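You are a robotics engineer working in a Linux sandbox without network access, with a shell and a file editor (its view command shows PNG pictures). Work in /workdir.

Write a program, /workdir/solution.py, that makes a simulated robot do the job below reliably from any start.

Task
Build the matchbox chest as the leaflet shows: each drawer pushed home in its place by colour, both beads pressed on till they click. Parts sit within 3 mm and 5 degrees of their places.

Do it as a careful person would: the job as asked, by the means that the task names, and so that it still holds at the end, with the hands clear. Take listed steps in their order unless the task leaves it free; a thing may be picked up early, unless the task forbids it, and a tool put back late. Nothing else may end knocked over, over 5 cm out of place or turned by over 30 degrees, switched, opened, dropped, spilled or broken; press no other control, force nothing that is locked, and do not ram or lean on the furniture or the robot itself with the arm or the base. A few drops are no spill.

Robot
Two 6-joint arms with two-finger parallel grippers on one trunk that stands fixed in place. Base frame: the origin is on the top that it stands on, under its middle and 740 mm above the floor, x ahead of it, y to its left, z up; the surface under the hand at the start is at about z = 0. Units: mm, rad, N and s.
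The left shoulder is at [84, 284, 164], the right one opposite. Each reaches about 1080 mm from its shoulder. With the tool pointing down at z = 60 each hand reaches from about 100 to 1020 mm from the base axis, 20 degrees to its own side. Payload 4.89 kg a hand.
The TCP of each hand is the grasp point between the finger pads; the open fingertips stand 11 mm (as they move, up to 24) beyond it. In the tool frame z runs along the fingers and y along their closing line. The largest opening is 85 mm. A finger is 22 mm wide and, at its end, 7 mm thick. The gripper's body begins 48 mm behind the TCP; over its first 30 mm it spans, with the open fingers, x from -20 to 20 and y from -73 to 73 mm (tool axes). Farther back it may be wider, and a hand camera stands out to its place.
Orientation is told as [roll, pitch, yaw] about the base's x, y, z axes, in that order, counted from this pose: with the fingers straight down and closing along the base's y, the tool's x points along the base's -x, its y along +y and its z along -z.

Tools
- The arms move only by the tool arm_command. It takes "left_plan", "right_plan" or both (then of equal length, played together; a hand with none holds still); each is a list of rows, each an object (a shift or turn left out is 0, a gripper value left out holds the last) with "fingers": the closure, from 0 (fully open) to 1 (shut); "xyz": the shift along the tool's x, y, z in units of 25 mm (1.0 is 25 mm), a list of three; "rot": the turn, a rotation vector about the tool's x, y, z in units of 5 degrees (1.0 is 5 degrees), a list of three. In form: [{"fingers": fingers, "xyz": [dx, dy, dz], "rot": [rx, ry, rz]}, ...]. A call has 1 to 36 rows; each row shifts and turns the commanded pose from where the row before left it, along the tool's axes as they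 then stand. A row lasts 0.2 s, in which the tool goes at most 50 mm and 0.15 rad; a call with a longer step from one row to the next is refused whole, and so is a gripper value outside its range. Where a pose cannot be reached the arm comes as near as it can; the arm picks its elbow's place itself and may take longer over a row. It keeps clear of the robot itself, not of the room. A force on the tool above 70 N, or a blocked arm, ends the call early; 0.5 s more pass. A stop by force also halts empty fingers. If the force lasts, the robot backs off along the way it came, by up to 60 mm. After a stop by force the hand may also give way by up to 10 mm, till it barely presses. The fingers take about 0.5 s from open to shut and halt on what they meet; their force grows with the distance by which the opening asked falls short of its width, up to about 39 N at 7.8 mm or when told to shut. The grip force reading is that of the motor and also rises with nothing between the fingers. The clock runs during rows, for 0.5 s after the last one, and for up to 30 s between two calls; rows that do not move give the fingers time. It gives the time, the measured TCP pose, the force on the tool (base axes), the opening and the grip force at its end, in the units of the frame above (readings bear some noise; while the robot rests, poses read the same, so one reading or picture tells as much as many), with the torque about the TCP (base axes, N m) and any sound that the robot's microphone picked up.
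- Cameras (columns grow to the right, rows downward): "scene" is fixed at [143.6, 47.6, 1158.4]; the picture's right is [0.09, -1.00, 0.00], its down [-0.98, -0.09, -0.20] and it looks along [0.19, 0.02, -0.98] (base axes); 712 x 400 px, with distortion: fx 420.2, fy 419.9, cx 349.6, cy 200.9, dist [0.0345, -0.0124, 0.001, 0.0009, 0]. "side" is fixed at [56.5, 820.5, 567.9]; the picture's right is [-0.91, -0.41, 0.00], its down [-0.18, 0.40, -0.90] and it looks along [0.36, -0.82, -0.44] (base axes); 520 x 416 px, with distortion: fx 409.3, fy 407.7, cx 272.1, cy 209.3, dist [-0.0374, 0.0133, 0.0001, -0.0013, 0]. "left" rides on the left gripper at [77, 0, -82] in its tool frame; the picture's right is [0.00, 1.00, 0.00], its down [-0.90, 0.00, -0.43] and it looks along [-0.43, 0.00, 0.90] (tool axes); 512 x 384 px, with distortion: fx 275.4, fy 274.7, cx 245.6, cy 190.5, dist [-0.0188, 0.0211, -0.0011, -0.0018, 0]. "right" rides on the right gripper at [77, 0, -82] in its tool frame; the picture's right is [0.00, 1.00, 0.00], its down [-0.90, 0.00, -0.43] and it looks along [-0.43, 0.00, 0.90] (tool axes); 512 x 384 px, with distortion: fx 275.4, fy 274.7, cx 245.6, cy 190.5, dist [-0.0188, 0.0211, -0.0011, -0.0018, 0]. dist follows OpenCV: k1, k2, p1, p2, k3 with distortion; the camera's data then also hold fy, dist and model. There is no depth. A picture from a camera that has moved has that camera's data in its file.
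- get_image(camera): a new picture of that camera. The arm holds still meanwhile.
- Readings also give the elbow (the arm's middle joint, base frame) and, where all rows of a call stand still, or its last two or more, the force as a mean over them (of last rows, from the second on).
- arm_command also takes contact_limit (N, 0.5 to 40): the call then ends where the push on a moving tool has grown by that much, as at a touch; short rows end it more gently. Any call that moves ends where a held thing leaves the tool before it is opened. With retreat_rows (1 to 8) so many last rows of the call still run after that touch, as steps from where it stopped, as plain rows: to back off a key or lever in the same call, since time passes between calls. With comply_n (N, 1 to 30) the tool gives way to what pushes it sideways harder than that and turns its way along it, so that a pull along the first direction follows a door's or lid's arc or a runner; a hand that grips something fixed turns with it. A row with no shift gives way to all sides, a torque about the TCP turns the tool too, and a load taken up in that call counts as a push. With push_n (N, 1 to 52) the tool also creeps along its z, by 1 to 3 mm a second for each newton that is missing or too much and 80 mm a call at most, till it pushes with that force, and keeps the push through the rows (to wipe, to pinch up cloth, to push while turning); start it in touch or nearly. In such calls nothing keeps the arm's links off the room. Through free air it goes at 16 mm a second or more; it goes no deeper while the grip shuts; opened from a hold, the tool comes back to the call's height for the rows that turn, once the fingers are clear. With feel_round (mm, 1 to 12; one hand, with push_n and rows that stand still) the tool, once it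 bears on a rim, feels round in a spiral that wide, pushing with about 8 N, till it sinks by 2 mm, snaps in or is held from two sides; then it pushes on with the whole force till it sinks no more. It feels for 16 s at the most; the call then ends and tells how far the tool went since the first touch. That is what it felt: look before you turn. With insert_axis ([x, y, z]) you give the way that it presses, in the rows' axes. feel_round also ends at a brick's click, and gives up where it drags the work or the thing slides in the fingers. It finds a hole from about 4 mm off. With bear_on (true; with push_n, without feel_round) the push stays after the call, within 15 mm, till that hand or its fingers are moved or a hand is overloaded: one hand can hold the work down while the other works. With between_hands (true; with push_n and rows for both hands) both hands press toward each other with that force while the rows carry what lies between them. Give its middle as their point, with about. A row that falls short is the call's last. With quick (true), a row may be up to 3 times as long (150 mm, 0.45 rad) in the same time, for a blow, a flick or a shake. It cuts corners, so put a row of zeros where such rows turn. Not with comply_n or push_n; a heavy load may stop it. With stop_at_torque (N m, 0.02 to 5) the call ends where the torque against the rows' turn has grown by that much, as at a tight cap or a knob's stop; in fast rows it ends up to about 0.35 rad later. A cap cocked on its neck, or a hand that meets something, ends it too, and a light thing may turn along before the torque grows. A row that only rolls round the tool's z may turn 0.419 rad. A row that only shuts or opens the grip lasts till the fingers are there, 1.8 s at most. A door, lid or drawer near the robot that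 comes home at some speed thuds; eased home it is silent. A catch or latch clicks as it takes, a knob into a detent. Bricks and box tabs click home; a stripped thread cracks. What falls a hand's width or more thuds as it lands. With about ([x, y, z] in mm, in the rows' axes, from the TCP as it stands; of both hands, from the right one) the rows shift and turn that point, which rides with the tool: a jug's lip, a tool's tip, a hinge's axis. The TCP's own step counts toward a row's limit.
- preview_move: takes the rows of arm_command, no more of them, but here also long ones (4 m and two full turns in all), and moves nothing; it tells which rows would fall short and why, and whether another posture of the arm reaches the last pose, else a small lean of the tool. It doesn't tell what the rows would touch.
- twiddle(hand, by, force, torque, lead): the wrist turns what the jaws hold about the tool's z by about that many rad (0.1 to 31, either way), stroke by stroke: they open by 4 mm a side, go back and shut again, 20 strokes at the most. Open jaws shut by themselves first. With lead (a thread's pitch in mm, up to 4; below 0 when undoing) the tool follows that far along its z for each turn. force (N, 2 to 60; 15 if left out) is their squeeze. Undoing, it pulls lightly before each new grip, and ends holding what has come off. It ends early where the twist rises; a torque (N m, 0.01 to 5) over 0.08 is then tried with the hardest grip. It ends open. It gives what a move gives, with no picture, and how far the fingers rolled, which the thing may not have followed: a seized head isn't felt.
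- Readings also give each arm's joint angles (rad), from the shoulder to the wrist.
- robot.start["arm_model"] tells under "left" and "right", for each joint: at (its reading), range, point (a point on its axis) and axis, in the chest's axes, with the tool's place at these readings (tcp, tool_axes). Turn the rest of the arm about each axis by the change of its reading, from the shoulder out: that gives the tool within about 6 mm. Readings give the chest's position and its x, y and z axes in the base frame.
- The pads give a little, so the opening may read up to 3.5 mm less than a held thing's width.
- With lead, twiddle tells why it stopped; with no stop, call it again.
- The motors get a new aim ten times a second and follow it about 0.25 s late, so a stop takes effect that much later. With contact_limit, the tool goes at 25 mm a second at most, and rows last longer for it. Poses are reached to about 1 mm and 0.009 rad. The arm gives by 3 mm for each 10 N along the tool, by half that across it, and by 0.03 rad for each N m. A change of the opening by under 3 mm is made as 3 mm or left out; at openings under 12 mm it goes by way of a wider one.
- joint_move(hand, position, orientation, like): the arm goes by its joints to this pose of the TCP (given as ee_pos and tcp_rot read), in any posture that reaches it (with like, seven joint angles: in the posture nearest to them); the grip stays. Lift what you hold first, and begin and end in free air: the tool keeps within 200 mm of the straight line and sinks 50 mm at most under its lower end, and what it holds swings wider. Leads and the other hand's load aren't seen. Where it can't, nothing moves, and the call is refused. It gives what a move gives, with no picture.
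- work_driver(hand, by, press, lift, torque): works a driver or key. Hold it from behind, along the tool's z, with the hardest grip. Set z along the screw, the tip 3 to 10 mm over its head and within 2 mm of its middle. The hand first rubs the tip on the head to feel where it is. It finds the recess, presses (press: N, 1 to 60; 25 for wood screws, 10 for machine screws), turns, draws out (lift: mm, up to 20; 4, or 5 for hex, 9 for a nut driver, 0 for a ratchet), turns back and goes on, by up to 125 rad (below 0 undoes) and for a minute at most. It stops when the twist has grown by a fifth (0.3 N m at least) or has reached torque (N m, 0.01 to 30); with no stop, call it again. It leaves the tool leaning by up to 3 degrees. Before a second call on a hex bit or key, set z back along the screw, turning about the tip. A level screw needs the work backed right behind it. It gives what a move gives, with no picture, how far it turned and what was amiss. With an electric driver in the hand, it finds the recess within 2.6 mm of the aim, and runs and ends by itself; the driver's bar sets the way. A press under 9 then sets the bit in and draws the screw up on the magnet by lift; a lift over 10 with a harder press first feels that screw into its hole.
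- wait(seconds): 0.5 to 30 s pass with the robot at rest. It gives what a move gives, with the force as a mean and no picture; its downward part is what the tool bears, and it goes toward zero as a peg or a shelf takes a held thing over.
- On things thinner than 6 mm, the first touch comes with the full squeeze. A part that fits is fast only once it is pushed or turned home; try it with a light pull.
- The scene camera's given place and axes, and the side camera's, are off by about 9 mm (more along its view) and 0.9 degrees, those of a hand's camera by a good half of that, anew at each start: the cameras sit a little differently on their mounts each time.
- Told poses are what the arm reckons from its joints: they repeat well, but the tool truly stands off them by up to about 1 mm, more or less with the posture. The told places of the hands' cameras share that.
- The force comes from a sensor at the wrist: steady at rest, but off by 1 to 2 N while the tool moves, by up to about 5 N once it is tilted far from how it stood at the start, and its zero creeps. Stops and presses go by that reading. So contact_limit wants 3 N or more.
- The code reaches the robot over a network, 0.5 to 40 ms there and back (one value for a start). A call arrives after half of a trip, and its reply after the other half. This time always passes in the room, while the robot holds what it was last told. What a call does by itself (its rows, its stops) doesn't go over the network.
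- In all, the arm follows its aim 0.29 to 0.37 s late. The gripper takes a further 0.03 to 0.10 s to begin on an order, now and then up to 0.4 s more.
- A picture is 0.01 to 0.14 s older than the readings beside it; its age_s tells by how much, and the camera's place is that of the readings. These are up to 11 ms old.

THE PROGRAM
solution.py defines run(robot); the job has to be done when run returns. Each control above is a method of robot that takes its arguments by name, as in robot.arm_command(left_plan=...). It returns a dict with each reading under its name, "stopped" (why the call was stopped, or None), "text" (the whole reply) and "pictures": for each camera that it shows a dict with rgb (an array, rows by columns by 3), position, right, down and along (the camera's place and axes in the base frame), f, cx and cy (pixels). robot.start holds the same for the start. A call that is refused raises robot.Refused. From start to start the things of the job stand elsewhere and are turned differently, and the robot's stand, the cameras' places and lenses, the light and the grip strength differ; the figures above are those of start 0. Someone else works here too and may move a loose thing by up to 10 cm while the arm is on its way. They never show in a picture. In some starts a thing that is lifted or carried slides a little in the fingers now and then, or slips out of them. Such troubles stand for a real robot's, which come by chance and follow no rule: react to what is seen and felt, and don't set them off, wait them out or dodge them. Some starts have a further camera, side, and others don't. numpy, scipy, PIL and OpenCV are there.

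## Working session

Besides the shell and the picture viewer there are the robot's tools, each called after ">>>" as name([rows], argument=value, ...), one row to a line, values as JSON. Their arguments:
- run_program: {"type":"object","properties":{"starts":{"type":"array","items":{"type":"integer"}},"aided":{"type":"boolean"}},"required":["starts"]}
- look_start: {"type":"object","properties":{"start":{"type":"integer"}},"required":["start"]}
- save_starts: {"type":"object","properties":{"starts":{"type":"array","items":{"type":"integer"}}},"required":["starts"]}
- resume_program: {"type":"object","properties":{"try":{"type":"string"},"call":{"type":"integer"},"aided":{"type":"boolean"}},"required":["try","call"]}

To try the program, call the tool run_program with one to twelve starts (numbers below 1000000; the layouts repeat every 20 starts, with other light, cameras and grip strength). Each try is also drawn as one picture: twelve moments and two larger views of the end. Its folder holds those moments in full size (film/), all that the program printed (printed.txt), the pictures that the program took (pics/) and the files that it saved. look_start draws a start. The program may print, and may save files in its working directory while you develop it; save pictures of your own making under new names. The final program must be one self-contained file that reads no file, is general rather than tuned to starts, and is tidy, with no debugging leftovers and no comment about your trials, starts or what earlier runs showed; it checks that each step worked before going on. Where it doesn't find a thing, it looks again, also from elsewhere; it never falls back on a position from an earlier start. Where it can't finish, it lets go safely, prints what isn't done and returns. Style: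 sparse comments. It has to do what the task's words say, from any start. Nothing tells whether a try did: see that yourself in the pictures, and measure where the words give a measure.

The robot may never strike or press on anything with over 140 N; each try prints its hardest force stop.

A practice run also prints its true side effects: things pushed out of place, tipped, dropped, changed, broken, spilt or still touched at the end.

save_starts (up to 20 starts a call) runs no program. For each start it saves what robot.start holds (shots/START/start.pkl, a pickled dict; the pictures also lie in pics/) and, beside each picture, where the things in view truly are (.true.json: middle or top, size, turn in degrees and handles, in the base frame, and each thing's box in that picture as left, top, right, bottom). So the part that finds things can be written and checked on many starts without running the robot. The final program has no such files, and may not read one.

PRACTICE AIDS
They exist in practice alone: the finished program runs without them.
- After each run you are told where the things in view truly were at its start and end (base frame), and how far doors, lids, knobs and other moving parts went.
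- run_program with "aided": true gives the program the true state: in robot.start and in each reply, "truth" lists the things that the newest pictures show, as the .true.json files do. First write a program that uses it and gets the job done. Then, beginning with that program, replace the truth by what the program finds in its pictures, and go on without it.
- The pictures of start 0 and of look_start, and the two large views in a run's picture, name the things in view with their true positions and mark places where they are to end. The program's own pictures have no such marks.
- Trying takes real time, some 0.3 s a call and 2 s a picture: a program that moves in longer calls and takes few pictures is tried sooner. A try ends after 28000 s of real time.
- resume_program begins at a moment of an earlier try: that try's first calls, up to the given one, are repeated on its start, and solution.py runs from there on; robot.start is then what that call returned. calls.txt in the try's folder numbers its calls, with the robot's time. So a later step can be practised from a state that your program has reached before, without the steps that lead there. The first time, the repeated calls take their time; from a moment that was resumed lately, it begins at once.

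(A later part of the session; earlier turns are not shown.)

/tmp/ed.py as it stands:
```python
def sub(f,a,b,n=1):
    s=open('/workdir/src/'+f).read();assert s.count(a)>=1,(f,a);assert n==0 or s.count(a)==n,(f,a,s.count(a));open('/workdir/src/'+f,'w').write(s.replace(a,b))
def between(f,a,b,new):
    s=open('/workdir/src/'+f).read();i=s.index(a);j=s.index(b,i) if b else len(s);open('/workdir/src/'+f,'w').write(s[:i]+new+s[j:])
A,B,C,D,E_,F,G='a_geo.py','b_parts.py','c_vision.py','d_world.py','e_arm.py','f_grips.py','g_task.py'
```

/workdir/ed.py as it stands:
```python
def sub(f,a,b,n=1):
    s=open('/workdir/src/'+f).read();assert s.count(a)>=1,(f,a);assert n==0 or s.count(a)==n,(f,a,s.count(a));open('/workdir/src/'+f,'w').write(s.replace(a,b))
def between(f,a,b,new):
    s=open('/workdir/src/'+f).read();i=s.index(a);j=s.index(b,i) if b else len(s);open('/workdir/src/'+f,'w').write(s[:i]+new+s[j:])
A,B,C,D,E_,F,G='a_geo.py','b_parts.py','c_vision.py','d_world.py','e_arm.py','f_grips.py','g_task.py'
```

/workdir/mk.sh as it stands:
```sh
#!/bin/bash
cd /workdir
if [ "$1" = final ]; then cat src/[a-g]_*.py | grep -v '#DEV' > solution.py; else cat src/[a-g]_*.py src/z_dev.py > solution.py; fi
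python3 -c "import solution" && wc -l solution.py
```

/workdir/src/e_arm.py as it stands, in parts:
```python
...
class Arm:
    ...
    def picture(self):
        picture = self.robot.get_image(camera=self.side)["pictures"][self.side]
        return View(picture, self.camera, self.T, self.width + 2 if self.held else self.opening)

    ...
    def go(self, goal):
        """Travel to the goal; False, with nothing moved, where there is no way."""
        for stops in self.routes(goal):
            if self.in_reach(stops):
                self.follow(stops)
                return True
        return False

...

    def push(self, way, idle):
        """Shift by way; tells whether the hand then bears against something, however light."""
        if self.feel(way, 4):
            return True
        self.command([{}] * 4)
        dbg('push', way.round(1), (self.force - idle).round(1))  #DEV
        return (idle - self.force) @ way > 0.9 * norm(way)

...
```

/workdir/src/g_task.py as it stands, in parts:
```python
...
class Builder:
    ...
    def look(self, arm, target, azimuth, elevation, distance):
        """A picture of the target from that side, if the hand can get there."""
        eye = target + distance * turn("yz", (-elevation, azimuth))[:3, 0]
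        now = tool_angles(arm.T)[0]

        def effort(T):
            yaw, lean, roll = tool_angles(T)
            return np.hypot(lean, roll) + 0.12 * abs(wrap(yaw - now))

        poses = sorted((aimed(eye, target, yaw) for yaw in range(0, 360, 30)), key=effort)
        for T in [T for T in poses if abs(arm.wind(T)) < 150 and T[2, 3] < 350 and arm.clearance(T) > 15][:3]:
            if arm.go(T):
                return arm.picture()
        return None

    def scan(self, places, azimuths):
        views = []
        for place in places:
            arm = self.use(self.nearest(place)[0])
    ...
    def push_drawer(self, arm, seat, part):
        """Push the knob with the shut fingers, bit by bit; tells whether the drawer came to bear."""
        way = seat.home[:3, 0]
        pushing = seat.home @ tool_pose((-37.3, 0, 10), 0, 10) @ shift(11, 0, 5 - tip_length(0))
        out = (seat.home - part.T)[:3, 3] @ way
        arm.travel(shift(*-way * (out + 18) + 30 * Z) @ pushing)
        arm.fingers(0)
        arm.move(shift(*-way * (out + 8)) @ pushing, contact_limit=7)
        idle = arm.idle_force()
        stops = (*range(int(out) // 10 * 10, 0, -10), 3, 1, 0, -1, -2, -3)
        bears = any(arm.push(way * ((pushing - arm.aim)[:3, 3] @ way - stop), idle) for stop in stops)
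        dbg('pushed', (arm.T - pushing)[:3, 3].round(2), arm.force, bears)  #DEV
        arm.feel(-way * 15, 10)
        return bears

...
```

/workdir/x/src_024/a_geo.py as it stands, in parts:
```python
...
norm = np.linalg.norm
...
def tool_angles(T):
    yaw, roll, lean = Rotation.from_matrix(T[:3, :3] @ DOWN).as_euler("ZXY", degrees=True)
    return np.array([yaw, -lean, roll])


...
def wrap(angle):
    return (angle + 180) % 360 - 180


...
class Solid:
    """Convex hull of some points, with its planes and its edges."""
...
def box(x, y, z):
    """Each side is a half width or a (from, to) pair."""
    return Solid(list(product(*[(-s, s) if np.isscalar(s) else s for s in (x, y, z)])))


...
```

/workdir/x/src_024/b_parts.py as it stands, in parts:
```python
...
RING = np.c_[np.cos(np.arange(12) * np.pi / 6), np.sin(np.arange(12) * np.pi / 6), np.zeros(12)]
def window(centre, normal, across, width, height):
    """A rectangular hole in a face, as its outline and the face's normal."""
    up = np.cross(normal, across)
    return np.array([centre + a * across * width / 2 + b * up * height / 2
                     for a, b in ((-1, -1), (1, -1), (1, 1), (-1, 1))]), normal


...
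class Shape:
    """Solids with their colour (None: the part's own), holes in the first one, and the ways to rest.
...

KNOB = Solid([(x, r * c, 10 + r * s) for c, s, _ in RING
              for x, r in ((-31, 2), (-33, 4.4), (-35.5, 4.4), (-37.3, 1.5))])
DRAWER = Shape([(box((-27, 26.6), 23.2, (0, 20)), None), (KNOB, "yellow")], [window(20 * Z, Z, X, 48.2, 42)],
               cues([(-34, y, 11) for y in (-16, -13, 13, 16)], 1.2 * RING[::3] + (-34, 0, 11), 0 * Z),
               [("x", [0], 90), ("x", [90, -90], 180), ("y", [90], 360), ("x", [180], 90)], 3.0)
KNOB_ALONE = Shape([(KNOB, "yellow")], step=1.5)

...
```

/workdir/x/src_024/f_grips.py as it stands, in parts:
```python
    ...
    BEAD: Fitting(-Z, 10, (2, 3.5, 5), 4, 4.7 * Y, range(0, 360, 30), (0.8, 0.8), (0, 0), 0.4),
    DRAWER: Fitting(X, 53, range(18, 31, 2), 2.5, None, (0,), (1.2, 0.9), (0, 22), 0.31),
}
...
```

```bash
cd /workdir && cat src/a_geo.py src/d_world.py src/z_dev.py; cat judge.py
```

```text
"""Build the matchbox chest: three storeys, top, beads, crest, then the drawers by colour.

Units are mm and degrees. A pose is a 4 x 4 matrix in the base frame. Every part has the axes
that it takes in the finished chest: x to the back, y to the left, z up, origin under its middle.
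"""
from collections import Counter, namedtuple
from contextlib import suppress
from functools import lru_cache
from itertools import combinations, islice, product
from types import SimpleNamespace

import cv2
import numpy as np
from scipy.optimize import least_squares, linprog
from scipy.spatial import ConvexHull, KDTree
from scipy.spatial.transform import Rotation


# ---------------------------------------------------------------- poses and solids

DOWN = np.diag([-1.0, 1.0, -1.0])
inv = np.linalg.inv
norm = np.linalg.norm


def pose(p=(0, 0, 0), R=None):
    T = np.eye(4)
    T[:3, 3] = p
    if R is not None:
        T[:3, :3] = R
    return T


def shift(x=0.0, y=0.0, z=0.0):
    return pose((x, y, z))


def turn(axis, angle):
    return pose(R=Rotation.from_euler(axis, angle, degrees=True).as_matrix())


def twist(x):
    """Pose from a shift and a rotation vector."""
    return pose(x[:3], Rotation.from_rotvec(x[3:], degrees=True).as_matrix())


def apply(T, points):
    return np.asarray(points, float) @ T[:3, :3].T + T[:3, 3]


def tool_pose(p, yaw, lean=0.0, roll=0.0):
    """Fingers down, camera on the -x side; lean tips the hand towards its camera."""
    return pose(p, Rotation.from_euler("ZXY", [yaw, roll, -lean], degrees=True).as_matrix() @ DOWN)


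def tool_angles(T):
    yaw, roll, lean = Rotation.from_matrix(T[:3, :3] @ DOWN).as_euler("ZXY", degrees=True)
    return np.array([yaw, -lean, roll])


def turn_between(A, B):
    """Rotation vector (rad, in A's axes) that takes A to B."""
    return Rotation.from_matrix(A[:3, :3].T @ B[:3, :3]).as_rotvec()


def gap(A, B):
    return norm(A[:3, 3] - B[:3, 3]), np.degrees(norm(turn_between(A, B)))


def alike(A, B, distance, angle):
    return np.less(gap(A, B), (distance, angle)).all()


def heading(T):
    return np.degrees(np.arctan2(T[1, 0] - T[0, 1], T[0, 0] + T[1, 1]))


def wrap(angle):
    return (angle + 180) % 360 - 180


def along(a, b, step):
    n = max(1, int(round(norm(b - a) / step)))
    return a + np.outer((np.arange(n) + 0.5) / n, b - a)


class Solid:
    """Convex hull of some points, with its planes and its edges."""

    def __init__(self, points):
        points = np.asarray(points, float)
        hull = ConvexHull(points)
        self.corners = points[hull.vertices]
        self.planes = np.unique(hull.equations.round(6), axis=0)
        self.edges = []
        for i, neighbours in enumerate(hull.neighbors):
            for k, j in enumerate(neighbours):
                first, second = hull.equations[[i, j], :3]
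                if i < j and first @ second < 0.9999:
                    self.edges.append((*points[np.delete(hull.simplices[i], k)], first, second))
        self.facets = points[hull.simplices]

    def distance(self, points):
        """Lower bound of the distance, negative inside."""
        return (points @ self.planes[:, :3].T + self.planes[:, 3]).max(-1)

    def hides(self, points, eye, margin):
        depth = points @ self.planes[:, :3].T + self.planes[:, 3] - margin
        rate = (eye - points) @ self.planes[:, :3].T + 1e-9
        enter = np.where(rate < 0, -depth / rate, 0).max(1)
        leave = np.where(rate > 0, -depth / rate, 1).min(1)
        return enter < leave

    def skin(self, step):
        """Points about step apart all over the surface."""
        points = []
        for a, b, c in self.facets:
            n = int(2 * max(norm(b - a), norm(c - a), norm(c - b)) / step) + 1
            i, j = np.triu_indices(n + 1)
            points.append(a + np.outer(i / n, b - a) + np.outer(1 - j / n, c - a))
        points = np.vstack(points)
        _, first = np.unique(np.floor(points / step), axis=0, return_index=True)
        return np.vstack([self.corners, points[first]])


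def box(x, y, z):
    """Each side is a half width or a (from, to) pair."""
    return Solid(list(product(*[(-s, s) if np.isscalar(s) else s for s in (x, y, z)])))


def lathe(profile, y=0.0, n=16):
    angles = np.arange(n) * 2 * np.pi / n
    return Solid([(r * np.cos(a), y + r * np.sin(a), z) for r, z in profile for a in angles])


def tip_length(opening):
    """How far the fingertips stand beyond the TCP."""
    return np.interp(opening, [0, 21, 42, 53, 64, 75, 85], [24.2, 24.3, 22.5, 20.6, 18.1, 14.9, 11.2])


@lru_cache(None)
def finger_solids(opening):
    half, tip = opening / 2, tip_length(opening)
    solids = [Solid([(a * x, b * y, z) for a in (-1, 1) for b in (-1, 1)
                     for x, y, z in ((15, 16, -48), (20, 24, -60), (20, 24, -101))])]
    for s in (-1, 1):
        outlines = (
            (11, [(half, tip), (half + 7, tip), (half, tip - 38), (half + 7, tip - 38)]),
            (8, [(half + 7, tip - 5), (half + 12, tip - 6), (half + 14, tip - 38), (half + 7, tip - 38)]),
            (14, [(half + 1, tip - 37), (half + 15, tip - 37), (half + 34, tip - 46), (half + 34, tip - 58),
                  (half + 3, tip - 58)]),
            (20, [(half + 1, tip - 43), (half + 15, tip - 40), (half + 18, tip - 50), (5, -66), (5, -90), (30, -90)]),
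            (15, [(half + 20, tip - 46), (half + 34, tip - 46), (half / 3 + 58, -92), (30, -92)]),
        )
        solids += [Solid([(x, s * y, z) for x in (-w, w) for y, z in outline]) for w, outline in outlines]
    return solids


@lru_cache(None)
def hand_skin(opening):
    outline = ((62, -90), (89, -79), (102, -103), (76, -117), (38, -126))
    camera = Solid([(x, y, z) for y in (-17, 17) for x, z in outline])
    bulk = [camera, box((-55, -28), 20, (-118, -82)), lathe([(39, -101), (39, -190)]), lathe([(55, -190), (55, -300)])]
    fingers = [solid.skin(5) for solid in finger_solids(opening)]
    return np.vstack(fingers + [solid.skin(step) for solid, step in zip(bulk, (6, 8, 12, 20))])


# ---------------------------------------------------------------- what stands where

BASES = {"left": np.array([60.0, 420.0]), "right": np.array([60.0, -420.0])}
TRUNK = Shape([(box((-60, 82), 58, (0, 118)), None), (box((-30, 45), 32, (0, 700)), None)], step=50)
PEDESTAL = Shape([(lathe([(78, 0), (78, 240)]), None)], step=50)
BOARD = Shape([(box((-165, 135), 420, (-BOARD_TOP, 0)), None)], step=50)  # these about the plinth
CRADLE = Shape([(box(45, 82, (0, 9)), None)], step=50)
STAND = Shape([(box(10, 22.5, (0, 8)), None)], step=50)
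STAND_PLACE = shift(-105, 345)
BESIDE_BOARD = Shape([(box((-175, -35), (-700, -495), (-12, 18)), None),
                      (box((-400, -190), (-700, -530), (-12, 85)), None)], step=50)
LEAFLET_WIDTH = 420.0
TOUCHY = 1.3  # a hand may come this much nearer to the board or the table than to other things


def separation(points, things, limit=30.0):
    """Distance from the points to the things, if under the limit."""
    least, low, high = limit, points.min(0) - limit, points.max(0) + limit
    for thing in things:
        corners = apply(thing.T, thing.shape.corners)
        first, last = corners.min(0), corners.max(0)
        if (first < high).all() and (last > low).all():
            near = apply(inv(thing.T), points[((points > first - limit) & (points < last + limit)).all(1)])
            for solid in thing.shape.solids if len(near) else ():
                least = min(least, solid.distance(near).min() + TOUCHY * (thing.shape is BOARD))
    return least


class World:
    def __init__(self):
        self.plinth = Part("plinth", PLINTH, "brown")
        self.storeys = [Part("storey", STOREY, "wood") for _ in LEAFLET_ROWS]
        self.top = Part("top", TOP, "brown")
        self.crest = Part("crest", CREST, "warm")
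        self.beads = [Part("bead", BEAD, "yellow") for _ in range(2)]
        self.drawers = [Part(f"{colour} drawer", DRAWER, colour) for row in LEAFLET_ROWS for colour in row]
        self.loose = [*self.storeys, self.top, *self.drawers, *self.beads, self.crest]
        self.robot = [Part("trunk", TRUNK, None, shift())]
        self.robot += [Part("arm", PEDESTAL, None, shift(*place)) for place in BASES.values()]
        self.fixed = []
        self.board = self.stand = self.leaflet = None

    def lay_out(self, cloud):
        """Place the board about the plinth, and the leaflet by the points seen behind it."""
        plinth = self.plinth
        if plinth.T[0, 0] < 0:
            plinth.T = plinth.T @ turn("z", 180)
        plinth.placed = True
        self.board = shift(*plinth.T[:2, 3], BOARD_TOP) @ turn("z", heading(plinth.T))
        self.stand = Part("stand", STAND, None, self.board @ STAND_PLACE)
        back = plinth.T[0, 3] + 140
        cloud = cloud[(cloud[:, 0] > back) & (cloud[:, 0] < back + 190) & (cloud[:, 2] > 25) & (cloud[:, 2] < 260)]
        self.cloud = cloud  #DEV
        b, c, a, span = 0, 0, back + 10, self.board[1, 3] + np.array([-90, 90])
        if len(cloud) > 100:
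            plane = least_squares(lambda x: cloud[:, 1:] @ x[:2] + x[2] - cloud[:, 0], [0, 0.5, a],
                                  loss="cauchy", f_scale=2)
            (b, c, a), span = plane.x, cloud[abs(plane.fun) < np.median(abs(plane.fun)) + 3, 1]
        ends = (*span, span.max() - LEAFLET_WIDTH, span.min() + LEAFLET_WIDTH)
        wedge = Solid([(a + b * y + c * z + deep, y, z) for y in (min(ends), max(ends))
                       for deep, z in ((-3.5, 0), (-3.5, 280), (200, 0))])
        self.leaflet = Part("leaflet", Shape([(wedge, None)], step=50), None, shift())
        self.fixed = [Part("board", shape, None, self.board) for shape in (BOARD, CRADLE, BESIDE_BOARD)]
        self.fixed += [self.stand, self.leaflet]

    def others(self, part=None):
        return [other for other in (self.plinth, *self.loose) if other is not part and other.T is not None]

    def stack(self):
        return [part for part in self.others() if part.placed and part.shape in (PLINTH, STOREY, TOP)]

    def covered(self, part, points, margin=0.0):
        """Which points lie over or under the part's body."""
        level = np.concatenate([points[..., :2], np.full_like(points[..., :1], part.middle[2])], -1)
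        return part.shape.solids[0].distance(apply(inv(part.T), level)) < margin

    def ground(self, points, others):
        """Height of what a thing would rest on at these points."""
        if self.board is None:
            return np.full(points.shape[:-1], BOARD_TOP)
        height = BOARD_TOP * self.covered(self.fixed[0], points)
        for other in others:
            if other.shape in (PLINTH, STOREY, TOP):
                top = apply(other.T, other.shape.solids[0].corners)[:, 2].max()
                height = np.maximum(height, top * self.covered(other, points, 0 if other.shape is PLINTH else -4))
        return height

    def open_ground(self, points, wide):
        """Which points lie where a part may be: on or by the board, or on the table round it."""
        if self.board is None:
            return (abs(points[..., 1]) < 300) & (points[..., 0] < 560)
        x, y, _ = np.moveaxis(apply(inv(self.board), points), -1, 0)
        if not wide:
            return (abs(y) < 465) & (x < 190)
        return (abs(y) < 490) & (x < 240) & (self.leaflet.shape.solids[0].distance(points + 10 * Z) > 0)

    def rest(self, shape, xy, turned, others=()):
        """Pose of the shape when it lies at xy, turned so; over a step it tips."""
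        T = shift(*xy) @ turned @ shift(*-shape.middle)
        points = apply(T, shape.skin)
        ground = self.ground(points, others)
        lift, tip = (ground - points[:, 2]).max(), np.zeros(3)
        if np.ptp(ground) > 0 and shape is not BEAD:
            levers = np.c_[np.ones(len(points)), points[:, :2] - xy]
            bounds = [(None, None), (-0.4, 0.4), (-0.4, 0.4)]
            lift, a, b = linprog([1, 0, 0], -levers, points[:, 2] - ground, bounds=bounds).x
            tip = np.array([b, -a, 0])
        return pose((*xy, lift), Rotation.from_rotvec(tip).as_matrix()) @ turned @ shift(*-shape.middle)

    def best_of(self, part, guesses, views, give=(8, 8, 3, 5, 5, 10)):
        """Fit the part from each guess; give the best score and its pose."""
        others = self.others(part)
        spot = apply(guesses[0], [part.shape.middle])
        views = [v for v in views if v.project(spot)[1][0] and not v.hidden(spot)[0]]
        views = sorted(views, key=lambda v: norm(v.eye[:3, 3] - spot))[:7]
        trials = []
        for guess in guesses:
            if part.shape is BEAD:
                T, share = fit_bead(part, guess, views, others)
            else:
                T, share = fit(part, guess, views, others, (7, 3, 1.5), give)
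            upside_down = part.shape is DRAWER and T[2, 2] < -0.5
            trials.append((share + 0.2 * evidence(part, T, views, others) - 0.15 * upside_down, T))
        dbg('best', part.name, sorted([round(t[0], 2) for t in trials])[::-1][:4])  #DEV
        return max(trials, key=lambda trial: trial[0])

    def find(self, part, views, tumbled=False):
        """Search the views for the part; sets its pose, or None."""
        part.T, cell, others, shape = None, 2.5, self.others(part), part.shape
        if shape is CREST:
            score, T = self.best_of(part, [self.board @ STAND_PLACE @ shift(z=1)], views, (2, 2, 1, 2, 2, 2))
            if score > 0.35:
                part.T = T
                return True
        cells = np.moveaxis(np.mgrid[60:700:cell, -760:640:cell, :1], 0, -1)[:, :, 0]
        supports = others if tumbled else ()
        ground = self.ground(cells, supports)
        free = self.open_ground(cells, tumbled)
        for other in others:
            if other.colour == part.colour or shape is CREST and not other.placed:
                free &= ~self.covered(other, cells, 4)
        places = []
        for turns in shape.rests if tumbled and shape is not BEAD else shape.rests[:1]:
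            body = apply(turns[0], shape.solids[0].corners - shape.middle)
            cells[..., 2] = ground - apply(turns[0], shape.corners - shape.middle)[:, 2].min()
            share = plan_view(part.colour, views, cells) * free
            places += [(cells[i, j, :2], yaw, turns) for i, j, yaw in footprints(share, body[:, :2], cell)[:3]]
        best = 0.4 if shape is DRAWER else 0.5
        for nudge in ((0, 0), (6, 0), (-6, 0), (0, 6), (0, -6)):
            for xy, yaw, turns in places:
                guesses = [self.rest(shape, xy + nudge, turn("z", yaw) @ turned, supports) for turned in turns]
                score, T = self.best_of(part, guesses, views)
                if score > best and all(norm(apply(T, shape.middle) - other.middle) > 12 for other in others):
                    best, part.T = score + 0.05, T
                if best > 0.75:
                    break
            if part.T is not None:
                return True
        return False


import pickle, traceback, time, os
DEV = dict(log=[], calls=0, truth={}, b=None, t=0, lines=[])
def dbg(*a):
    out = []
    for x in a:
        if isinstance(x, Part):
            if x.T is None: x = f'{x.name} None'
            else:
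                c = apply(x.T, (x.shape.corners.min(0) + x.shape.corners.max(0)) / 2)
                x = f"{x.name} {c.round(1)} y{wrap(heading(x.T) - 90):.0f} t{np.degrees(np.arccos(np.clip(x.T[2, 2], -1, 1))):.0f}"
        out.append(str(x).replace('np.float64', '').replace('\n', ' / '))
    DEV['lines'].append(f"[{DEV['calls']} {DEV['t']:.0f}s p{len(DEV['log'])}] " + ' '.join(out))
class Spy:
    def __init__(s, r): s.r = r; s.start = r.start; s.Refused = r.Refused
    def __getattr__(s, name):
        def call(**k):
            o = getattr(s.r, name)(**k); DEV['calls'] += 1; DEV['t'] = o.get('time_s', DEV['t'])
            for l in o['text'].split('\n'):
                if l.startswith('heard'): dbg('HEARD', l[:120])
            if o.get('stopped') and 'as much as was asked' not in o['stopped']: dbg('STOPPED', o['stopped'][:160])
            if name == 'get_image':
                b = DEV['b']; arm = [a for a in b.arms if a.side == k['camera']][0]
                p = dict(o['pictures'][arm.side]); p['rgb'] = cv2.imencode('.webp', p['rgb'], [cv2.IMWRITE_WEBP_QUALITY, 101])[1]
                DEV['log'].append(dict(pic=p, cam=arm.side, T=arm.T, opening=arm.width + 2 if arm.held else arm.opening, held=b.world.loose.index(arm.held) if arm.held else None,
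                    parts=[(None if q.T is None else q.T.copy(), q.placed) for q in [b.world.plinth] + b.world.loose], truth=o.get('truth'), call=DEV['calls']))
            return o
        return call
RESUME = None
def checkpoint(b, seat):
    DEV['step'] = DEV.get('step', -1) + 1
    if RESUME and DEV['step'] < RESUME['step']: return True
    dbg('=====', DEV['step'], seat.name); w = b.world
    DEV.setdefault('checks', {})[DEV['step']] = dict(step=DEV['step'], call=DEV['calls'], cams=[(a.camera.correction, a.camera.cast) for a in b.arms], board=w.board, cloud=w.cloud,
        parts=[(q.T, q.placed, q.tumbled) for q in [w.plinth] + w.loose], seats=[w.loose.index(s.part) if s.part else None for s in b.seats])
_survey = Builder.survey
def _resume(b):
    if not RESUME: return _survey(b)
    w = b.world
    for a, (c, k) in zip(b.arms, RESUME['cams']): a.camera.correction, a.camera.cast = c, k
    w.plinth.T = RESUME['board']; w.lay_out(RESUME['cloud'])
    for q, x in zip([w.plinth] + w.loose, RESUME['parts']): q.T, q.placed, q.tumbled = x
    for s, i in zip(b.seats, RESUME['seats']): s.part, s.done = None if i is None else w.loose[i], i is not None
    b.arm = max(b.arms, key=lambda a: gap(a.T, a.home)[0])
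Builder.survey = _resume
_init = Builder.__init__
def _new(s, r): _init(s, r); DEV['b'] = s
Builder.__init__ = _new
_run = run
def run(robot):
    t0 = time.process_time()
    try: _run(Spy(robot))
    except Exception: dbg('CRASH', traceback.format_exc()[-900:]); print(DEV['lines'][-1][-200:])
    dbg('cpu', round(time.process_time() - t0))
    open('dbg.txt', 'w').write('\n'.join(DEV['lines']) + '\n')
    pickle.dump(DEV.get('checks'), open('checks.pkl', 'wb'))
    pickle.dump(dict(log=DEV['log'], cams={a.side: (a.camera.correction, a.camera.cast) for a in DEV['b'].arms}), open('log.pkl', 'wb'))
"""digest of dev logs: events only"""
import sys,glob,re
for pat in sys.argv[1:]:
    for d in sorted(glob.glob(f'/workdir/runs/{pat}*')):
        try:L=open(d+'/dbg.txt').read().split('\n')
        except Exception:print(d,'no log');continue
        ev=[];n=0
        for l in L:
            t=l[l.find(']')+2:]
            if t.startswith('====='):step=t.split()[1]
            if t.startswith('insert'):
                n+=1
            elif not t.startswith(('settle','push ','in hand','SLID','rim','reach')):
                if n>2:ev.append(f'{step}:ins x{n}')
                n=0
            if t.startswith(('DROP','FORCED','CRASH','lost','shoved','staging','not gripped')):ev.append(f"{step}:{re.sub(r' *[\[].*','',t)}")
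            if t.startswith('TROUBLE') and 'slipped' not in t and 'dropped' not in t:ev.append(f'{step}:{t[:70]}')
            if t.startswith('STOPPED') and 'held thing' not in t:ev.append(f'{step}:{t[:90]}')
            if t.startswith('found') and 'None' in t:ev.append(t)
            if t.startswith('=====') and 'review' in t:ev.append('R')
            step=globals().get('step','s')
        print(d[-11:],L[-2][:14],'|','; '.join(ev))
```

```bash
cd /workdir && cat src/c_vision.py
```

```text
# ---------------------------------------------------------------- seeing

HUES = {"red": (-15, 11), "green": (80, 165), "blue": (195, 250),
        "brown": (12, 27), "wood": (26, 64), "warm": (-10, 45)}
LEEWAY = np.array([1, 1, 1, 0.25, 0.25, 0.25])  # of a told camera pose


def sample(image, pixels):
    pixels = np.ascontiguousarray(pixels, np.float32)
    return cv2.remap(image, pixels, None, cv2.INTER_LINEAR, borderMode=cv2.BORDER_REPLICATE)


def ramp(value, zero, one):
    return np.clip((value - zero) / (one - zero), 0, 1)


class Camera:
    """How a hand's camera differs from what is told of it."""

    def __init__(self):
        self.correction = np.eye(4)
        self.cast = np.ones(3, np.float32)


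class View:
    def __init__(self, picture, camera, tool, opening):
        self.rgb, self.camera, self.tool = picture["rgb"], camera, tool
        self.fingers = finger_solids(int(round(opening)))
        self.focal = np.array([picture["f"], picture.get("fy", picture["f"])])
        self.centre = np.array([picture["cx"], picture["cy"]])
        self.dist = np.array(picture.get("dist", np.zeros(5)), float)
        u, _, v = np.linalg.svd(np.array([picture["right"], picture["down"], picture["along"]]).T)
        self.told = pose(picture["position"], u @ v)
        self.signals = {}

    @property
    def eye(self):
        return self.told @ self.camera.correction

    def project(self, points):
        """Pixels of the points, and whether they lie in the picture."""
        local = apply(inv(self.eye), points)
        x, y = np.clip(np.moveaxis(local[..., :2] / np.maximum(local[..., 2:], 1), -1, 0), -1.3, 1.3)
        k1, k2, p1, p2, k3 = self.dist
        r = x * x + y * y
        radial = 1 + r * (k1 + r * (k2 + r * k3))
        pixels = np.stack([x * radial + 2 * p1 * x * y + p2 * (r + 2 * x * x),
                           y * radial + 2 * p2 * x * y + p1 * (r + 2 * y * y)], -1) * self.focal + self.centre
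        size = np.array(self.rgb.shape[1::-1])
        return pixels, (abs(pixels - size / 2) < size / 2 - 6).all(-1) & (local[..., 2] > 20)

    def rays(self, pixels):
        """Directions through the pixels, in the camera's axes."""
        K = np.c_[np.diag([*self.focal, 0])[:, :2], [*self.centre, 1]]
        flat = cv2.undistortPoints(np.asarray(pixels, float).reshape(-1, 1, 2), K, self.dist)[:, 0]
        return np.c_[flat, np.ones(len(flat))]

    def hidden(self, points, others=(), margin=1.0):
        """Which points lie behind the fingers or behind other parts."""
        eye = self.eye[:3, 3]
        sight = points.mean(0) - eye
        reach = norm(points - points.mean(0), axis=1).max()
        groups = [(self.fingers, self.tool, margin)]
        for other in others:
            t = np.clip((other.middle - eye) @ sight / (sight @ sight), 0, 1)
            if norm(eye + t * sight - other.middle) < other.shape.radius + reach:
                groups.append((other.shape.solids, other.T, -0.6))
        result = np.zeros(len(points), bool)
        for solids, T, grown in groups:
            local, source = apply(inv(T), points), apply(inv(T), eye)
            for solid in solids:
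                result |= solid.hides(local, source, grown)
        return result

    def open_sky(self):
        """Small picture that is 0 on the fingers."""
        if "sky" not in self.signals:
            h, w = self.rgb.shape[:2]
            grid = np.stack(np.meshgrid(np.arange(0, w, 8), np.arange(0, h, 8)), -1)
            free = ~self.hidden(apply(self.eye, 300 * self.rays(grid)), margin=2.5)
            self.signals["sky"] = free.reshape(grid.shape[:2]).astype(np.float32)
        return self.signals["sky"]

    def signal(self, colour):
        """How strongly each pixel shows the colour: 0 on grey and on other hues."""
        if colour not in self.signals:
            rgb = self.rgb.astype(np.float32) / self.camera.cast
            hue, saturation, _ = cv2.split(cv2.cvtColor(cv2.GaussianBlur(rgb, (0, 0), 0.8), cv2.COLOR_RGB2HSV))
            hue = (hue + 60) % 360 - 60
            if colour == "yellow":
                match = ramp(hue, 32, 38) * ramp(hue, 75, 65) * ramp(hue + 40 * saturation, 56, 63)
            else:
                low, high = HUES[colour]
                match = ramp(hue, low - 3, low + 3) * ramp(hue, high + 3, high - 3)
            self.signals[colour] = (rgb.max(2) * match * ramp(saturation, 0.07, 0.2)).astype(np.float32)
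        return self.signals[colour]


def calibrate(camera, views):
    """Find the camera's colour cast and its true place on the hand; give the points that this triangulates."""
    pixels = np.vstack([cv2.blur(v.rgb, (3, 3))[130::4, ::4].reshape(-1, 3) for v in views]).astype(np.float32)
    pixels = pixels[pixels.mean(1) > 35]
    camera.cast = np.median(pixels / pixels.mean(1, keepdims=True), 0)

    sift = cv2.SIFT_create(3000, contrastThreshold=0.012, enable_precise_upscale=True)
    features = []
    for view in views:
        free = cv2.resize(view.open_sky(), view.rgb.shape[1::-1]) > 0.99
        keys, descriptors = sift.detectAndCompute(cv2.cvtColor(view.rgb, cv2.COLOR_RGB2GRAY), free.astype(np.uint8))
        features.append((view.rays([k.pt for k in keys]), descriptors, [k.size for k in keys]))
    pairs = []
    for i, j in combinations(range(len(views)), 2):
        for m, n in cv2.BFMatcher().knnMatch(features[i][1], features[j][1], k=2):
            if m.distance < 0.75 * n.distance and features[i][2][m.queryIdx] < 8:
                pairs.append((i, j, *features[i][0][m.queryIdx], *features[j][0][m.trainIdx]))
    pairs = np.array(pairs)
    told = np.array([v.told for v in views])

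    def triangulate(x, pairs):
        """x: the camera's correction, then each view's own small error."""
        A, B = (told @ [twist(x[:6] + own * LEEWAY) for own in x[6:].reshape(-1, 6)])[pairs[:, :2].T.astype(int)]
        a, b = (np.einsum("nij,nj->ni", C[:, :3, :3], ray) for C, ray in ((A, pairs[:, 2:5]), (B, pairs[:, 5:])))
        base, across = B[:, :3, 3] - A[:, :3, 3], np.cross(a, b)
        slopes = [np.einsum("nji,nj->ni", C[:, :3, :2], np.cross(base, ray)) for C, ray in ((A, b), (B, a))]
        miss = views[0].focal[0] * (across * base).sum(1) / norm(np.hstack(slopes), axis=1)
        depth = (np.cross(base, b) * across).sum(1) / (across * across).sum(1)
        return miss, A[:, :3, 3] + a * depth[:, None], depth

    x = np.zeros(6 + 6 * len(views))
    for limit, scale, prior in ((20, 5, 1e4), (15, 3, 1e4), (8, 2, 1e4), *((5, s, 1) for s in np.geomspace(2, 0.4, 6))):
        miss, points, depth = triangulate(x, pairs)
        good = (abs(miss) < limit) & (depth > 100) & (points[:, 2] > -60) & (points[:, 2] < 300)
        miss, points = miss[good], points[good]
        J = np.stack([triangulate(x + step, pairs[good])[0] - miss for step in 0.01 * np.eye(len(x))], 1) / 0.01
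        weight = 1 / (1 + (miss / scale) ** 2) ** 2
        stiffness = np.where(np.arange(len(x)) < 6, 1e-3, prior)
        x -= np.linalg.solve(J.T @ (J * weight[:, None]) + np.diag(stiffness), J.T @ (weight * miss) + stiffness * x)
    camera.correction = twist(x[:6])
    return points[abs(miss) < 0.5]


def in_sight(part, T, view, others, points, pieces):
    """Which of these points of the part lie in the picture with nothing before them."""
    shape, eye = part.shape, apply(inv(T), view.eye[:3, 3])
    seen = view.project(apply(T, points))[1]
    for k, solid in enumerate(shape.solids if len(shape.solids) > 1 else ()):
        seen &= (pieces == k) | ~solid.hides(points, eye, 0.7)
    return seen & ~view.hidden(apply(T, points), others) if seen.any() else seen


def visible_edges(part, T, view, others):
    """The edge points worth measuring in this view, and the way from each to its darker side."""
    shape = part.shape
    sight = apply(inv(T), view.eye[:3, 3]) - shape.point
    sight /= norm(sight, axis=1, keepdims=True)
    swap = (shape.second @ T[2, :3] > shape.first @ T[2, :3])[:, None]
    upper, lower = np.where(swap, shape.second, shape.first), np.where(swap, shape.first, shape.second)
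    a, b = (sight * upper).sum(1), (sight * lower).sum(1)
    outline = (a * b < 0) & (~shape.sharp | (np.maximum(a, b) > 0.28))
    crease = shape.sharp & (upper @ T[2, :3] > 0.6) & (a > 0.28) & (b > 0)
    side_on = abs((sight * shape.tangent).sum(1)) < 0.95
    chosen = np.flatnonzero(np.where(shape.hole, a > 0.3, outline | crease) & side_on)
    chosen = chosen[in_sight(part, T, view, others, shape.point[chosen], shape.piece[chosen])]
    for other in others if part.placed else ():
        if other.placed and other.shape in (STOREY, TOP):
            chosen = chosen[other.shape.solids[0].distance(apply(inv(other.T) @ T, shape.point[chosen])) > 1.5]
    return chosen, np.where(crease[:, None], lower - upper, shape.outward)[chosen]


def measure_edges(part, T, view, chosen, outward, reach):
    """For each edge point: pixels to the edge seen, its contrast, and pixels per mm of a shift."""
    shape = part.shape
    points = apply(T, shape.point[chosen])
    pixels = view.project(points)[0]
    slope = np.stack([view.project(points + 0.1 * axis)[0] - pixels for axis in (X, Y, Z)], -1) * 10
    tangent = np.einsum("nij,nj->ni", slope, shape.tangent[chosen] @ T[:3, :3].T)
    tangent /= norm(tangent, axis=1, keepdims=True)
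    normal = tangent[:, ::-1] * (1, -1)
    gradient = np.einsum("ni,nij->nj", normal, slope)
    sign = np.sign((gradient * (outward @ T[:3, :3].T)).sum(1))[:, None]
    normal, gradient = normal * sign, gradient * sign

    span = int(2 * max(2.0, reach * np.median(norm(gradient, axis=1))))
    steps = np.arange(-span - 8, span + 9) / 2
    lines = [pixels[:, None] + steps[:, None] * normal[:, None] + side * tangent[:, None] for side in (-1.2, 0, 1.2)]
    strength = np.zeros(lines[0].shape[:2], np.float32)
    for k in np.unique(shape.piece[chosen]):
        rows = shape.piece[chosen] == k
        strength[rows] = sum(sample(view.signal(shape.colours[k] or part.colour), line[rows]) for line in lines) / 3
    mean = cv2.blur(strength, (5, 1))
    inside, outside = mean[:, 5:-11], mean[:, 11:-5]
    contrast = (inside - outside) / (inside + outside + 35)
    best = (contrast * (1 - 0.5 * (steps[8:-8] / steps[-9]) ** 2)).argmax(1)
    rows = np.arange(len(chosen))[:, None]

    profile = sum(sample(view.rgb, line).astype(np.float32) for line in lines)[rows, best[:, None] + np.arange(17)]
    jump = profile[:, 2:6].mean(1) - profile[:, 11:15].mean(1)
    fall = np.maximum(np.einsum("nkc,nc->nk", profile[:, 2:-4] - profile[:, 4:-2], jump), 0)
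    fall = np.maximum(fall - 0.5 * fall.max(1, keepdims=True), 0) + 1e-6
    offset = steps[8 + best] + fall @ np.arange(-5, 6) / 2 / fall.sum(1)
    return offset, contrast[rows[:, 0], best], gradient


def fit(part, T, views, others, reaches, give, riders=()):
    """Move the part from T, by about `give` (its own axes), till its edges lie on those in the views.

    Riders move with it and count as well. Gives the pose and the share of the edges that were found.
    """
    anchor, middle, share = T, shift(*part.shape.middle), 0.0
    members = [(part, shift())] + [(rider, inv(part.T) @ rider.T) for rider in riders]
    stiffness = np.diag(1 / np.array(give, float) ** 2)
    for reach in reaches:
        found = []
        for view, (member, place) in product(views, members):
            chosen, outward = visible_edges(member, T @ place, view, [other for other in others if other is not member])
            if len(chosen) > 4:
                offset, contrast, gradient = measure_edges(member, T @ place, view, chosen, outward, reach)
                gradient = gradient @ T[:3, :3]
                lever = np.radians(np.cross(apply(place, member.shape.point[chosen]) - part.shape.middle, gradient))
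                found.append(np.c_[offset, ramp(contrast, 0.1, 0.35), gradient, lever])
        if sum(map(len, found)) < 15:
            return T, 0.0
        found = np.vstack(found)
        offset, trust, J = found[:, 0], found[:, 1], found[:, 2:]
        moved = inv(anchor @ middle) @ T @ middle
        moved = np.r_[moved[:3, 3], np.degrees(turn_between(np.eye(4), moved))]
        step = np.zeros(6)
        for scale in np.geomspace(max(1.0, reach * np.median(norm(J[:, :3], axis=1))), max(0.5, reach / 5), 6):
            weight = trust / (1 + ((offset - J @ step) / scale) ** 2) / max(1.0, scale) ** 2 / 2
            step = np.linalg.solve(J.T @ (J * weight[:, None]) + stiffness, J.T @ (weight * offset) - stiffness @ moved)
        T = T @ middle @ twist(step) @ inv(middle)
        share = np.mean(trust * np.exp(-((offset - J @ step) / 1.2) ** 2))
    return T, share


def cues_in_sight(part, T, view, others):
    cues, piece = part.shape.cues, len(part.shape.solids) - 1
    sight = apply(inv(T), view.eye[:3, 3]) - cues[:, :3]
    facing = (sight * cues[:, 6:9]).sum(1) >= 0.45 * norm(sight, axis=1) * norm(cues[:, 6:9], axis=1)
    dark, light = (in_sight(part, T, view, others, points, piece) for points in (cues[:, :3], cues[:, 3:6]))
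    return cues[facing & dark & light]


def evidence(part, T, views, others=()):
    """From -1 to 1: do the views show the part this way round? 0 where they can't tell."""
    votes = [np.zeros(6)]
    for view in views:
        seen = cues_in_sight(part, T, view, others)
        if len(seen):
            signal = view.signal(part.shape.colours[-1] or part.colour)
            dark, light = sample(signal, view.project(apply(T, [seen[:, :3], seen[:, 3:6]]))[0]) + 10
            votes.append(seen[:, 9] * (2 * ramp(dark / light, 0.75, 0.45) - 1))
    return np.concatenate(votes).mean()


def bore_seen(centre, axes, views, others):
    """For each way that a bead's axis may point, how plainly the views show the dark bore at its foot."""
    across = np.cross(axes, (0.01, 0.02, 1))
    across /= norm(across, axis=1, keepdims=True)
    disc = RING[:, :1] * across[:, None] + RING[:, 1:2] * np.cross(axes, across)[:, None]
    mouths, votes = centre - 8 * axes, np.zeros(len(axes))
    for view in views:
        red, sight = view.rgb[..., 0].astype(np.float32) + 1, centre - view.eye[:3, 3]
        dark, light = (sample(red, view.project(mouths[:, None] + r * disc)[0]) for r in (1.6, 4.9))
        facing = ramp(axes @ sight / norm(sight), 0.2, 0.4) * ~view.hidden(mouths, others)
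        votes += facing * ramp(dark.mean(1) / np.percentile(light, 25, axis=1), 0.9, 0.4)
    return votes


def fit_bead(part, T, views, others):
    """A bead's outline tells where it lies, its bore how it is tipped; with no bore in sight it stands upright."""
    upright = shift(*apply(T, BEAD.middle) - BEAD.middle)
    T, share = fit(part, upright, views, others, (7, 3, 1.5), (5, 5, 5, 0.01, 0.01, 0.01))
    centre, turns = apply(T, BEAD.middle), np.vstack(BEAD.rests[1:])
    votes = bore_seen(centre, turns[:, :3, 2], views, others)
    dbg('bore', round(votes.max(), 2))  #DEV
    if votes.max() > 0.12:
        tipped = shift(*centre) @ turns[votes.argmax()] @ shift(*-BEAD.middle)
        tipped, tipped_share = fit(part, tipped, views, others, (3, 1.5), (3, 3, 3, 0.01, 0.01, 0.01))
        if tipped_share + 0.2 * votes.max() > share - 0.06:
            return tipped, max(share, tipped_share)
    return T, share


def plan_view(colour, views, cells):
    """For each cell, the share of the views in which it shows the colour."""
    votes, seen = np.zeros((2, *cells.shape[:2]), np.float32)
    for view in views:
        pixels, inside = view.project(cells)
        inside &= sample(view.open_sky(), pixels / 8) > 0.99
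        votes += inside * ramp(sample(view.signal(colour), pixels), 12, 35)
        seen += inside
    return votes / np.maximum(seen, 1.5)


def footprints(share, outline, cell):
    """Cells and turns at which the outline matches the plan view, the best first."""
    size = int((norm(outline, axis=1).max() + 13) / cell)
    grid = np.stack(np.mgrid[-size:size + 1, -size:size + 1], -1) * cell
    planes = ConvexHull(outline).equations
    yaws = np.arange(0, 180, 6 if size * cell > 33 else 180)
    matches = []
    for yaw in yaws:
        distance = (grid @ turn("z", yaw)[:2, :2] @ planes[:, :2].T + planes[:, 2]).max(-1)
        body, rim = np.clip(-distance, -2, 2) + 2, np.maximum(distance - 2, 0) * (distance < 12)
        kernel = body / body.sum() - 0.7 * rim / rim.sum()
        matches.append(cv2.filter2D(share, -1, kernel, borderType=cv2.BORDER_CONSTANT))
    best, which = np.max(matches, 0), np.argmax(matches, 0)
    peaks = np.argwhere((best == cv2.dilate(best, np.ones((13, 13)))) & (best > 0.3))
    return [(i, j, yaws[which[i, j]]) for i, j in sorted(peaks, key=lambda p: -best[tuple(p)])]
```

```bash
cd /workdir && ls runs | tail -14; grep -n -B12 -A14 "finds no way" runs/029*59*/dbg.txt | cut -c1-170 | head -90
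```

```text
027_start7
028_start7
029_start52
029_start53
029_start54
029_start55
029_start56
029_start57
029_start58
029_start59
029_start60
029_start61
029_start62
029_start63
67-[177 221s p47] reach left [162. 219. 141. 240.  21.  -9.] (row 8: joint 6 at its end (1 is at the shoulder); short by 25.0 mm an
68-[178 221s p47] reach left [162. 219. 141. 240.  21.  -9.] (row 8: joint 6 at its end (1 is at the shoulder); short by 25.0 mm an
69-[179 221s p47] reach left [162. 219. 141. 240.  21.  -9.] (row 8: joint 6 at its end (1 is at the shoulder); short by 31.0 mm an
70-[180 221s p47] reach left [162. 219. 141. 240.  21.  -9.] (row 8: joint 6 at its end (1 is at the shoulder); short by 31.0 mm an
71-[186 236s p49] best storey [(0.89), (0.52)]
72-[186 236s p49] examined storey [127.8 195.2  20.3] y140 t6 0.89 2
73-[187 236s p49] reach left [126. 195.  33. -40.   5.   4.] (row 26: the arm would meet the robot's body; short by 27.0 mm and 0.0
74-[188 236s p49] reach left [138. 186.  34. -40.   5.   4.] (row 26: the arm would meet the robot's body; short by 15.0 mm and 0.0
75-[190 236s p49] plan left cost 2.2 72 [-40.  -7.   4.] [ 90. -12.  -0.]
76-[190 236s p49] chest [339.14 -69.99  12.  ] -0.12 0.0
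77-[191 236s p49] reach left [ 131.  187.   80. -400.   -7.    4.] (row 3: joint 6 at its end (1 is at the shoulder); short by 5.0 mm and
78-[192 236s p49] reach left [ 131.  187.   80. -400.   -7.    4.] (row 5: joint 6 at its end (1 is at the shoulder); short by 5.0 mm and
79:[192 236s p49] TROUBLE the left arm finds no way to [131. 187.  80.]
80-[199 254s p51] best storey [(0.9), (0.54)]
81-[199 254s p51] examined storey [368.3 188.8  25.5] y-82 t0 0.9 2
82-[201 254s p51] plan left cost 0.0 72 [-82.  -0.  -0.] [-90.   0.   0.]
83-[211 267s p54] chest [339.14 -69.95  12.17] -0.08 0.57
84-[211 267s p54] support [-0.17 -0.09 -0.  ] -0.08 0.43
85-[214 270s p55] hover storey [ 0.63 -0.21  0.05] [0.67 0.07] 0.95
86-[217 275s p55] down [ 0.16  0.47 -0.56] [-0.5 -0.4  0.8]
87-[219 277s p55] grab storey 58 58.0
88-[223 282s p56] in hand nominal storey 0.77
89-[225 284s p56] settle 0 [-0.4  0.1 -0.2] 0.06
90-[226 289s p56] insert storey (0, 0) left -0.2 short 0 [ 0.42 -0.11 -0.2 ] [-0.1  0.   1. ]
91-[238 298s p59] chest [339.33 -69.89  12.25] -0.23 0.55
92-[238 298s p59] support [-0.05  0.01  0.  ] -0.22 0.36
93-[238 298s p59] verify storey 0.0 [ 0.06  0.02 -0.  ] 0.2 0.71
--
97-[241 298s p59] reach left [ 162.  219.  141. -120.   21.   -8.] (row 12: the arm would meet the robot's body; short by 20.0 mm and 0.0
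98-[242 298s p59] reach left [ 162.  219.  141. -120.   21.   -8.] (row 14: the arm would meet the robot's body; short by 32.0 mm and 0.0
99-[243 298s p59] reach left [ 162.  219.  141. -120.   21.   -8.] (row 11: the arm would meet the robot's body; short by 18.0 mm and 0.0
100-[244 298s p59] reach left [ 162.  219.  141. -120.   21.   -8.] (row 13: the arm would meet the robot's body; short by 30.0 mm and 0.0
101-[250 310s p61] best storey [(0.92), (0.54)]
102-[250 310s p61] examined storey [127.5 195.3  20.6] y140 t6 0.92 2
103-[251 310s p61] reach left [126. 195.  33. -40.   5.   4.] (row 27: the arm would meet the robot's body; short by 27.0 mm and 0.0
104-[252 310s p61] reach left [138. 186.  34. -40.   5.   4.] (row 26: the arm would meet the robot's body; short by 14.0 mm and 0.0
105-[254 310s p61] plan left cost 2.2 72 [-40.  -7.   4.] [ 90. -12.  -0.]
106-[254 310s p61] chest [339.33 -69.89  12.25] -0.23 0.0
107-[255 310s p61] reach left [ 131.  187.   80. -400.   -7.    4.] (row 3: joint 6 at its end (1 is at the shoulder); short by 4.0 mm and
108-[256 310s p61] reach left [ 131.  187.   80. -400.   -7.    4.] (row 5: joint 6 at its end (1 is at the shoulder); short by 4.0 mm and
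109:[256 310s p61] TROUBLE the left arm finds no way to [131. 187.  80.]
110-[257 310s p61] reach left [ 162.  219.  141. -120.   21.   -8.] (row 15: the arm would meet the robot's body; short by 22.0 mm and 0.0
111-[258 310s p61] reach left [ 162.  219.  141. -120.   21.   -8.] (row 18: the arm would meet the robot's body; short by 20.0 mm and 0.0
112-[264 327s p63] best storey [(0.91), (0.53)]
113-[264 327s p63] examined storey [127.6 195.3  20.5] y140 t6 0.91 2
114-[266 327s p63] plan left cost 2.2 72 [-40.  -7.   4.] [ 90. -12.  -0.]
115-[266 327s p63] chest [339.33 -69.89  12.25] -0.23 0.0
116-[267 327s p63] reach left [ 131.  187.   80. -400.   -7.    4.] (row 3: joint 6 at its end (1 is at the shoulder); short by 4.0 mm and
117-[268 327s p63] reach left [ 131.  187.   80. -400.   -7.    4.] (row 5: joint 6 at its end (1 is at the shoulder); short by 4.0 mm and
118:[268 327s p63] TROUBLE the left arm finds no way to [131. 187.  80.]
119-[269 327s p63] reach left [ 162.  219.  141. -120.   21.   -8.] (row 15: the arm would meet the robot's body; short by 22.0 mm and 0.0
120-[270 327s p63] reach left [ 162.  219.  141. -120.   21.   -8.] (row 18: the arm would meet the robot's body; short by 20.0 mm and 0.0
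121-[271 327s p63] reach left [ 162.  219.  141. -480.   21.   -8.] (row 3: joint 6 at its end (1 is at the shoulder); short by 4.0 mm and
122-[272 327s p63] reach left [ 162.  219.  141. -480.   21.   -8.] (row 5: joint 6 at its end (1 is at the shoulder); short by 4.0 mm and
123-[273 327s p63] reach left [ 162.  219.  141. -480.   21.   -8.] (row 12: joint 6 at its end (1 is at the shoulder); short by 11.0 mm a
124-[274 327s p63] reach left [ 162.  219.  141. -480.   21.   -8.] (row 14: joint 6 at its end (1 is at the shoulder); short by 11.0 mm a
125-[280 343s p65] best storey [(0.9), (0.52)]
126-[280 343s p65] examined storey [127.6 195.3  20.6] y140 t6 0.9 2
127-[282 343s p65] plan left cost 2.2 72 [-40.  -7.   4.] [ 90. -12.  -0.]
128-[282 343s p65] chest [339.33 -69.89  12.25] -0.23 0.0
129-[286 352s p66] hover storey [ 0.26 -0.04 -0.12] [0.29 0.08] 0.94
130-[289 357s p66] down [-0.41  0.4   0.03] [-0.7  0.4  0.7]
131-[291 359s p66] grab storey 58 58.0
132-[295 367s p67] in hand nominal storey 0.85
```

```bash
cd /workdir && rm -rf x/src_029 && cp -r src x/src_029 && python3 - <<'E'
from ed import *
between(B,'KNOB = Solid(','DRAWER = Shape(','''
def knob(*profile):
    return Solid([(x, r * c, 10 + r * s) for c, s, _ in RING for x, r in profile]), "yellow"


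''')
sub(B,'''DRAWER = Shape([(box((-27, 26.6), 23.2, (0, 20)), None), (KNOB, "yellow")], [window(20 * Z, Z, X, 48.2, 42)],
''','''DRAWER = Shape([(box((-27, 26.6), 23.2, (0, 20)), None), knob((-31, 2), (-33, 4.4), (-35.5, 4.4), (-37.3, 1.5))],
               [window(20 * Z, Z, X, 48.2, 42)],
''')
sub(B,'KNOB_ALONE = Shape([(KNOB, "yellow")], step=1.5)','KNOB = Shape([knob((-31.5, 2), (-33.3, 4), (-35, 4), (-36.8, 1.5))], step=1.5)  # as it shows in a shaded bay')
sub(G,'KNOB_ALONE','KNOB')
sub(E_,'''    def push(self, way, idle):
        """Shift by way; tells whether the hand then bears against something, however light."""''','''    def push(self, way, idle, least=0.9):
        """Shift by way; tells whether the hand then bears against something, however light."""''')
sub(E_,'> 0.9 * norm(way)','> least * norm(way)')
sub(G,'''        bears = any(arm.push(way * ((pushing - arm.aim)[:3, 3] @ way - stop), idle) for stop in stops)
''','''        bears = any(arm.push(way * ((pushing - arm.aim)[:3, 3] @ way - stop), idle, 1.8 if stop > 1 else 0.9)
                    for stop in stops)
''')
sub(G,'''        now = tool_angles(arm.T)[0]

        def effort(T):
            yaw, lean, roll = tool_angles(T)
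            return np.hypot(lean, roll) + 0.12 * abs(wrap(yaw - now))
''','''        before = arm.T

        def effort(T):
            yaw, lean, roll = tool_angles(T)
            return np.hypot(lean, roll) + 0.12 * abs(wrap(yaw - tool_angles(before)[0]))
''')
sub(G,'''            if arm.go(T):
                return arm.picture()
        return None
''','''            if arm.go(T):
                view = arm.picture()
                if T[0, 3] < 120:  # beside the trunk there is no room to turn
                    arm.go(before)
                return view
        return None
''')
E
./mk.sh && sed -n '/^BEAD = /,/^class Part/p' src/b_parts.py; grep -n "KNOB" src/*.py x/*.py dev.py | head -20; awk 'length>120' src/[a-g]_*.py | grep -v '#DEV'
```

```text
1828 solution.py
BEAD = Shape([(lathe([(6.2, 0), (8, 2.2), (8, 11.5), (4, 16)], n=20), None)], [(3.3 * RING[::2], -Z)],
             rests=[("y", [0], 360), ("y", [90, 139], 6), ("y", [180], 360)], step=2.5)


def knob(*profile):
    return Solid([(x, r * c, 10 + r * s) for c, s, _ in RING for x, r in profile]), "yellow"


DRAWER = Shape([(box((-27, 26.6), 23.2, (0, 20)), None), knob((-31, 2), (-33, 4.4), (-35.5, 4.4), (-37.3, 1.5))],
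               [window(20 * Z, Z, X, 48.2, 42)],
               cues([(-34, y, 11) for y in (-16, -13, 13, 16)], 1.2 * RING[::3] + (-34, 0, 11), 0 * Z),
               [("x", [0], 90), ("x", [90, -90], 180), ("y", [90], 360), ("x", [180], 90)], 3.0)
KNOB = Shape([knob((-31.5, 2), (-33.3, 4), (-35, 4), (-36.8, 1.5))], step=1.5)  # as it shows in a shaded bay


class Part:
src/b_parts.py:94:KNOB = Shape([knob((-31.5, 2), (-33.3, 4), (-35, 4), (-36.8, 1.5))], step=1.5)  # as it shows in a shaded bay
src/g_task.py:223:            probe, give = Part("knob", KNOB, None, seat.home), (10, 0.3, 0.3, 0.01, 0.01, 0.01)
```

```bash
cd /workdir && sed -i 's/(0, 22), 0.31),/(0, 22), 0.33),/' src/f_grips.py && ./mk.sh
```

```text
1828 solution.py
```

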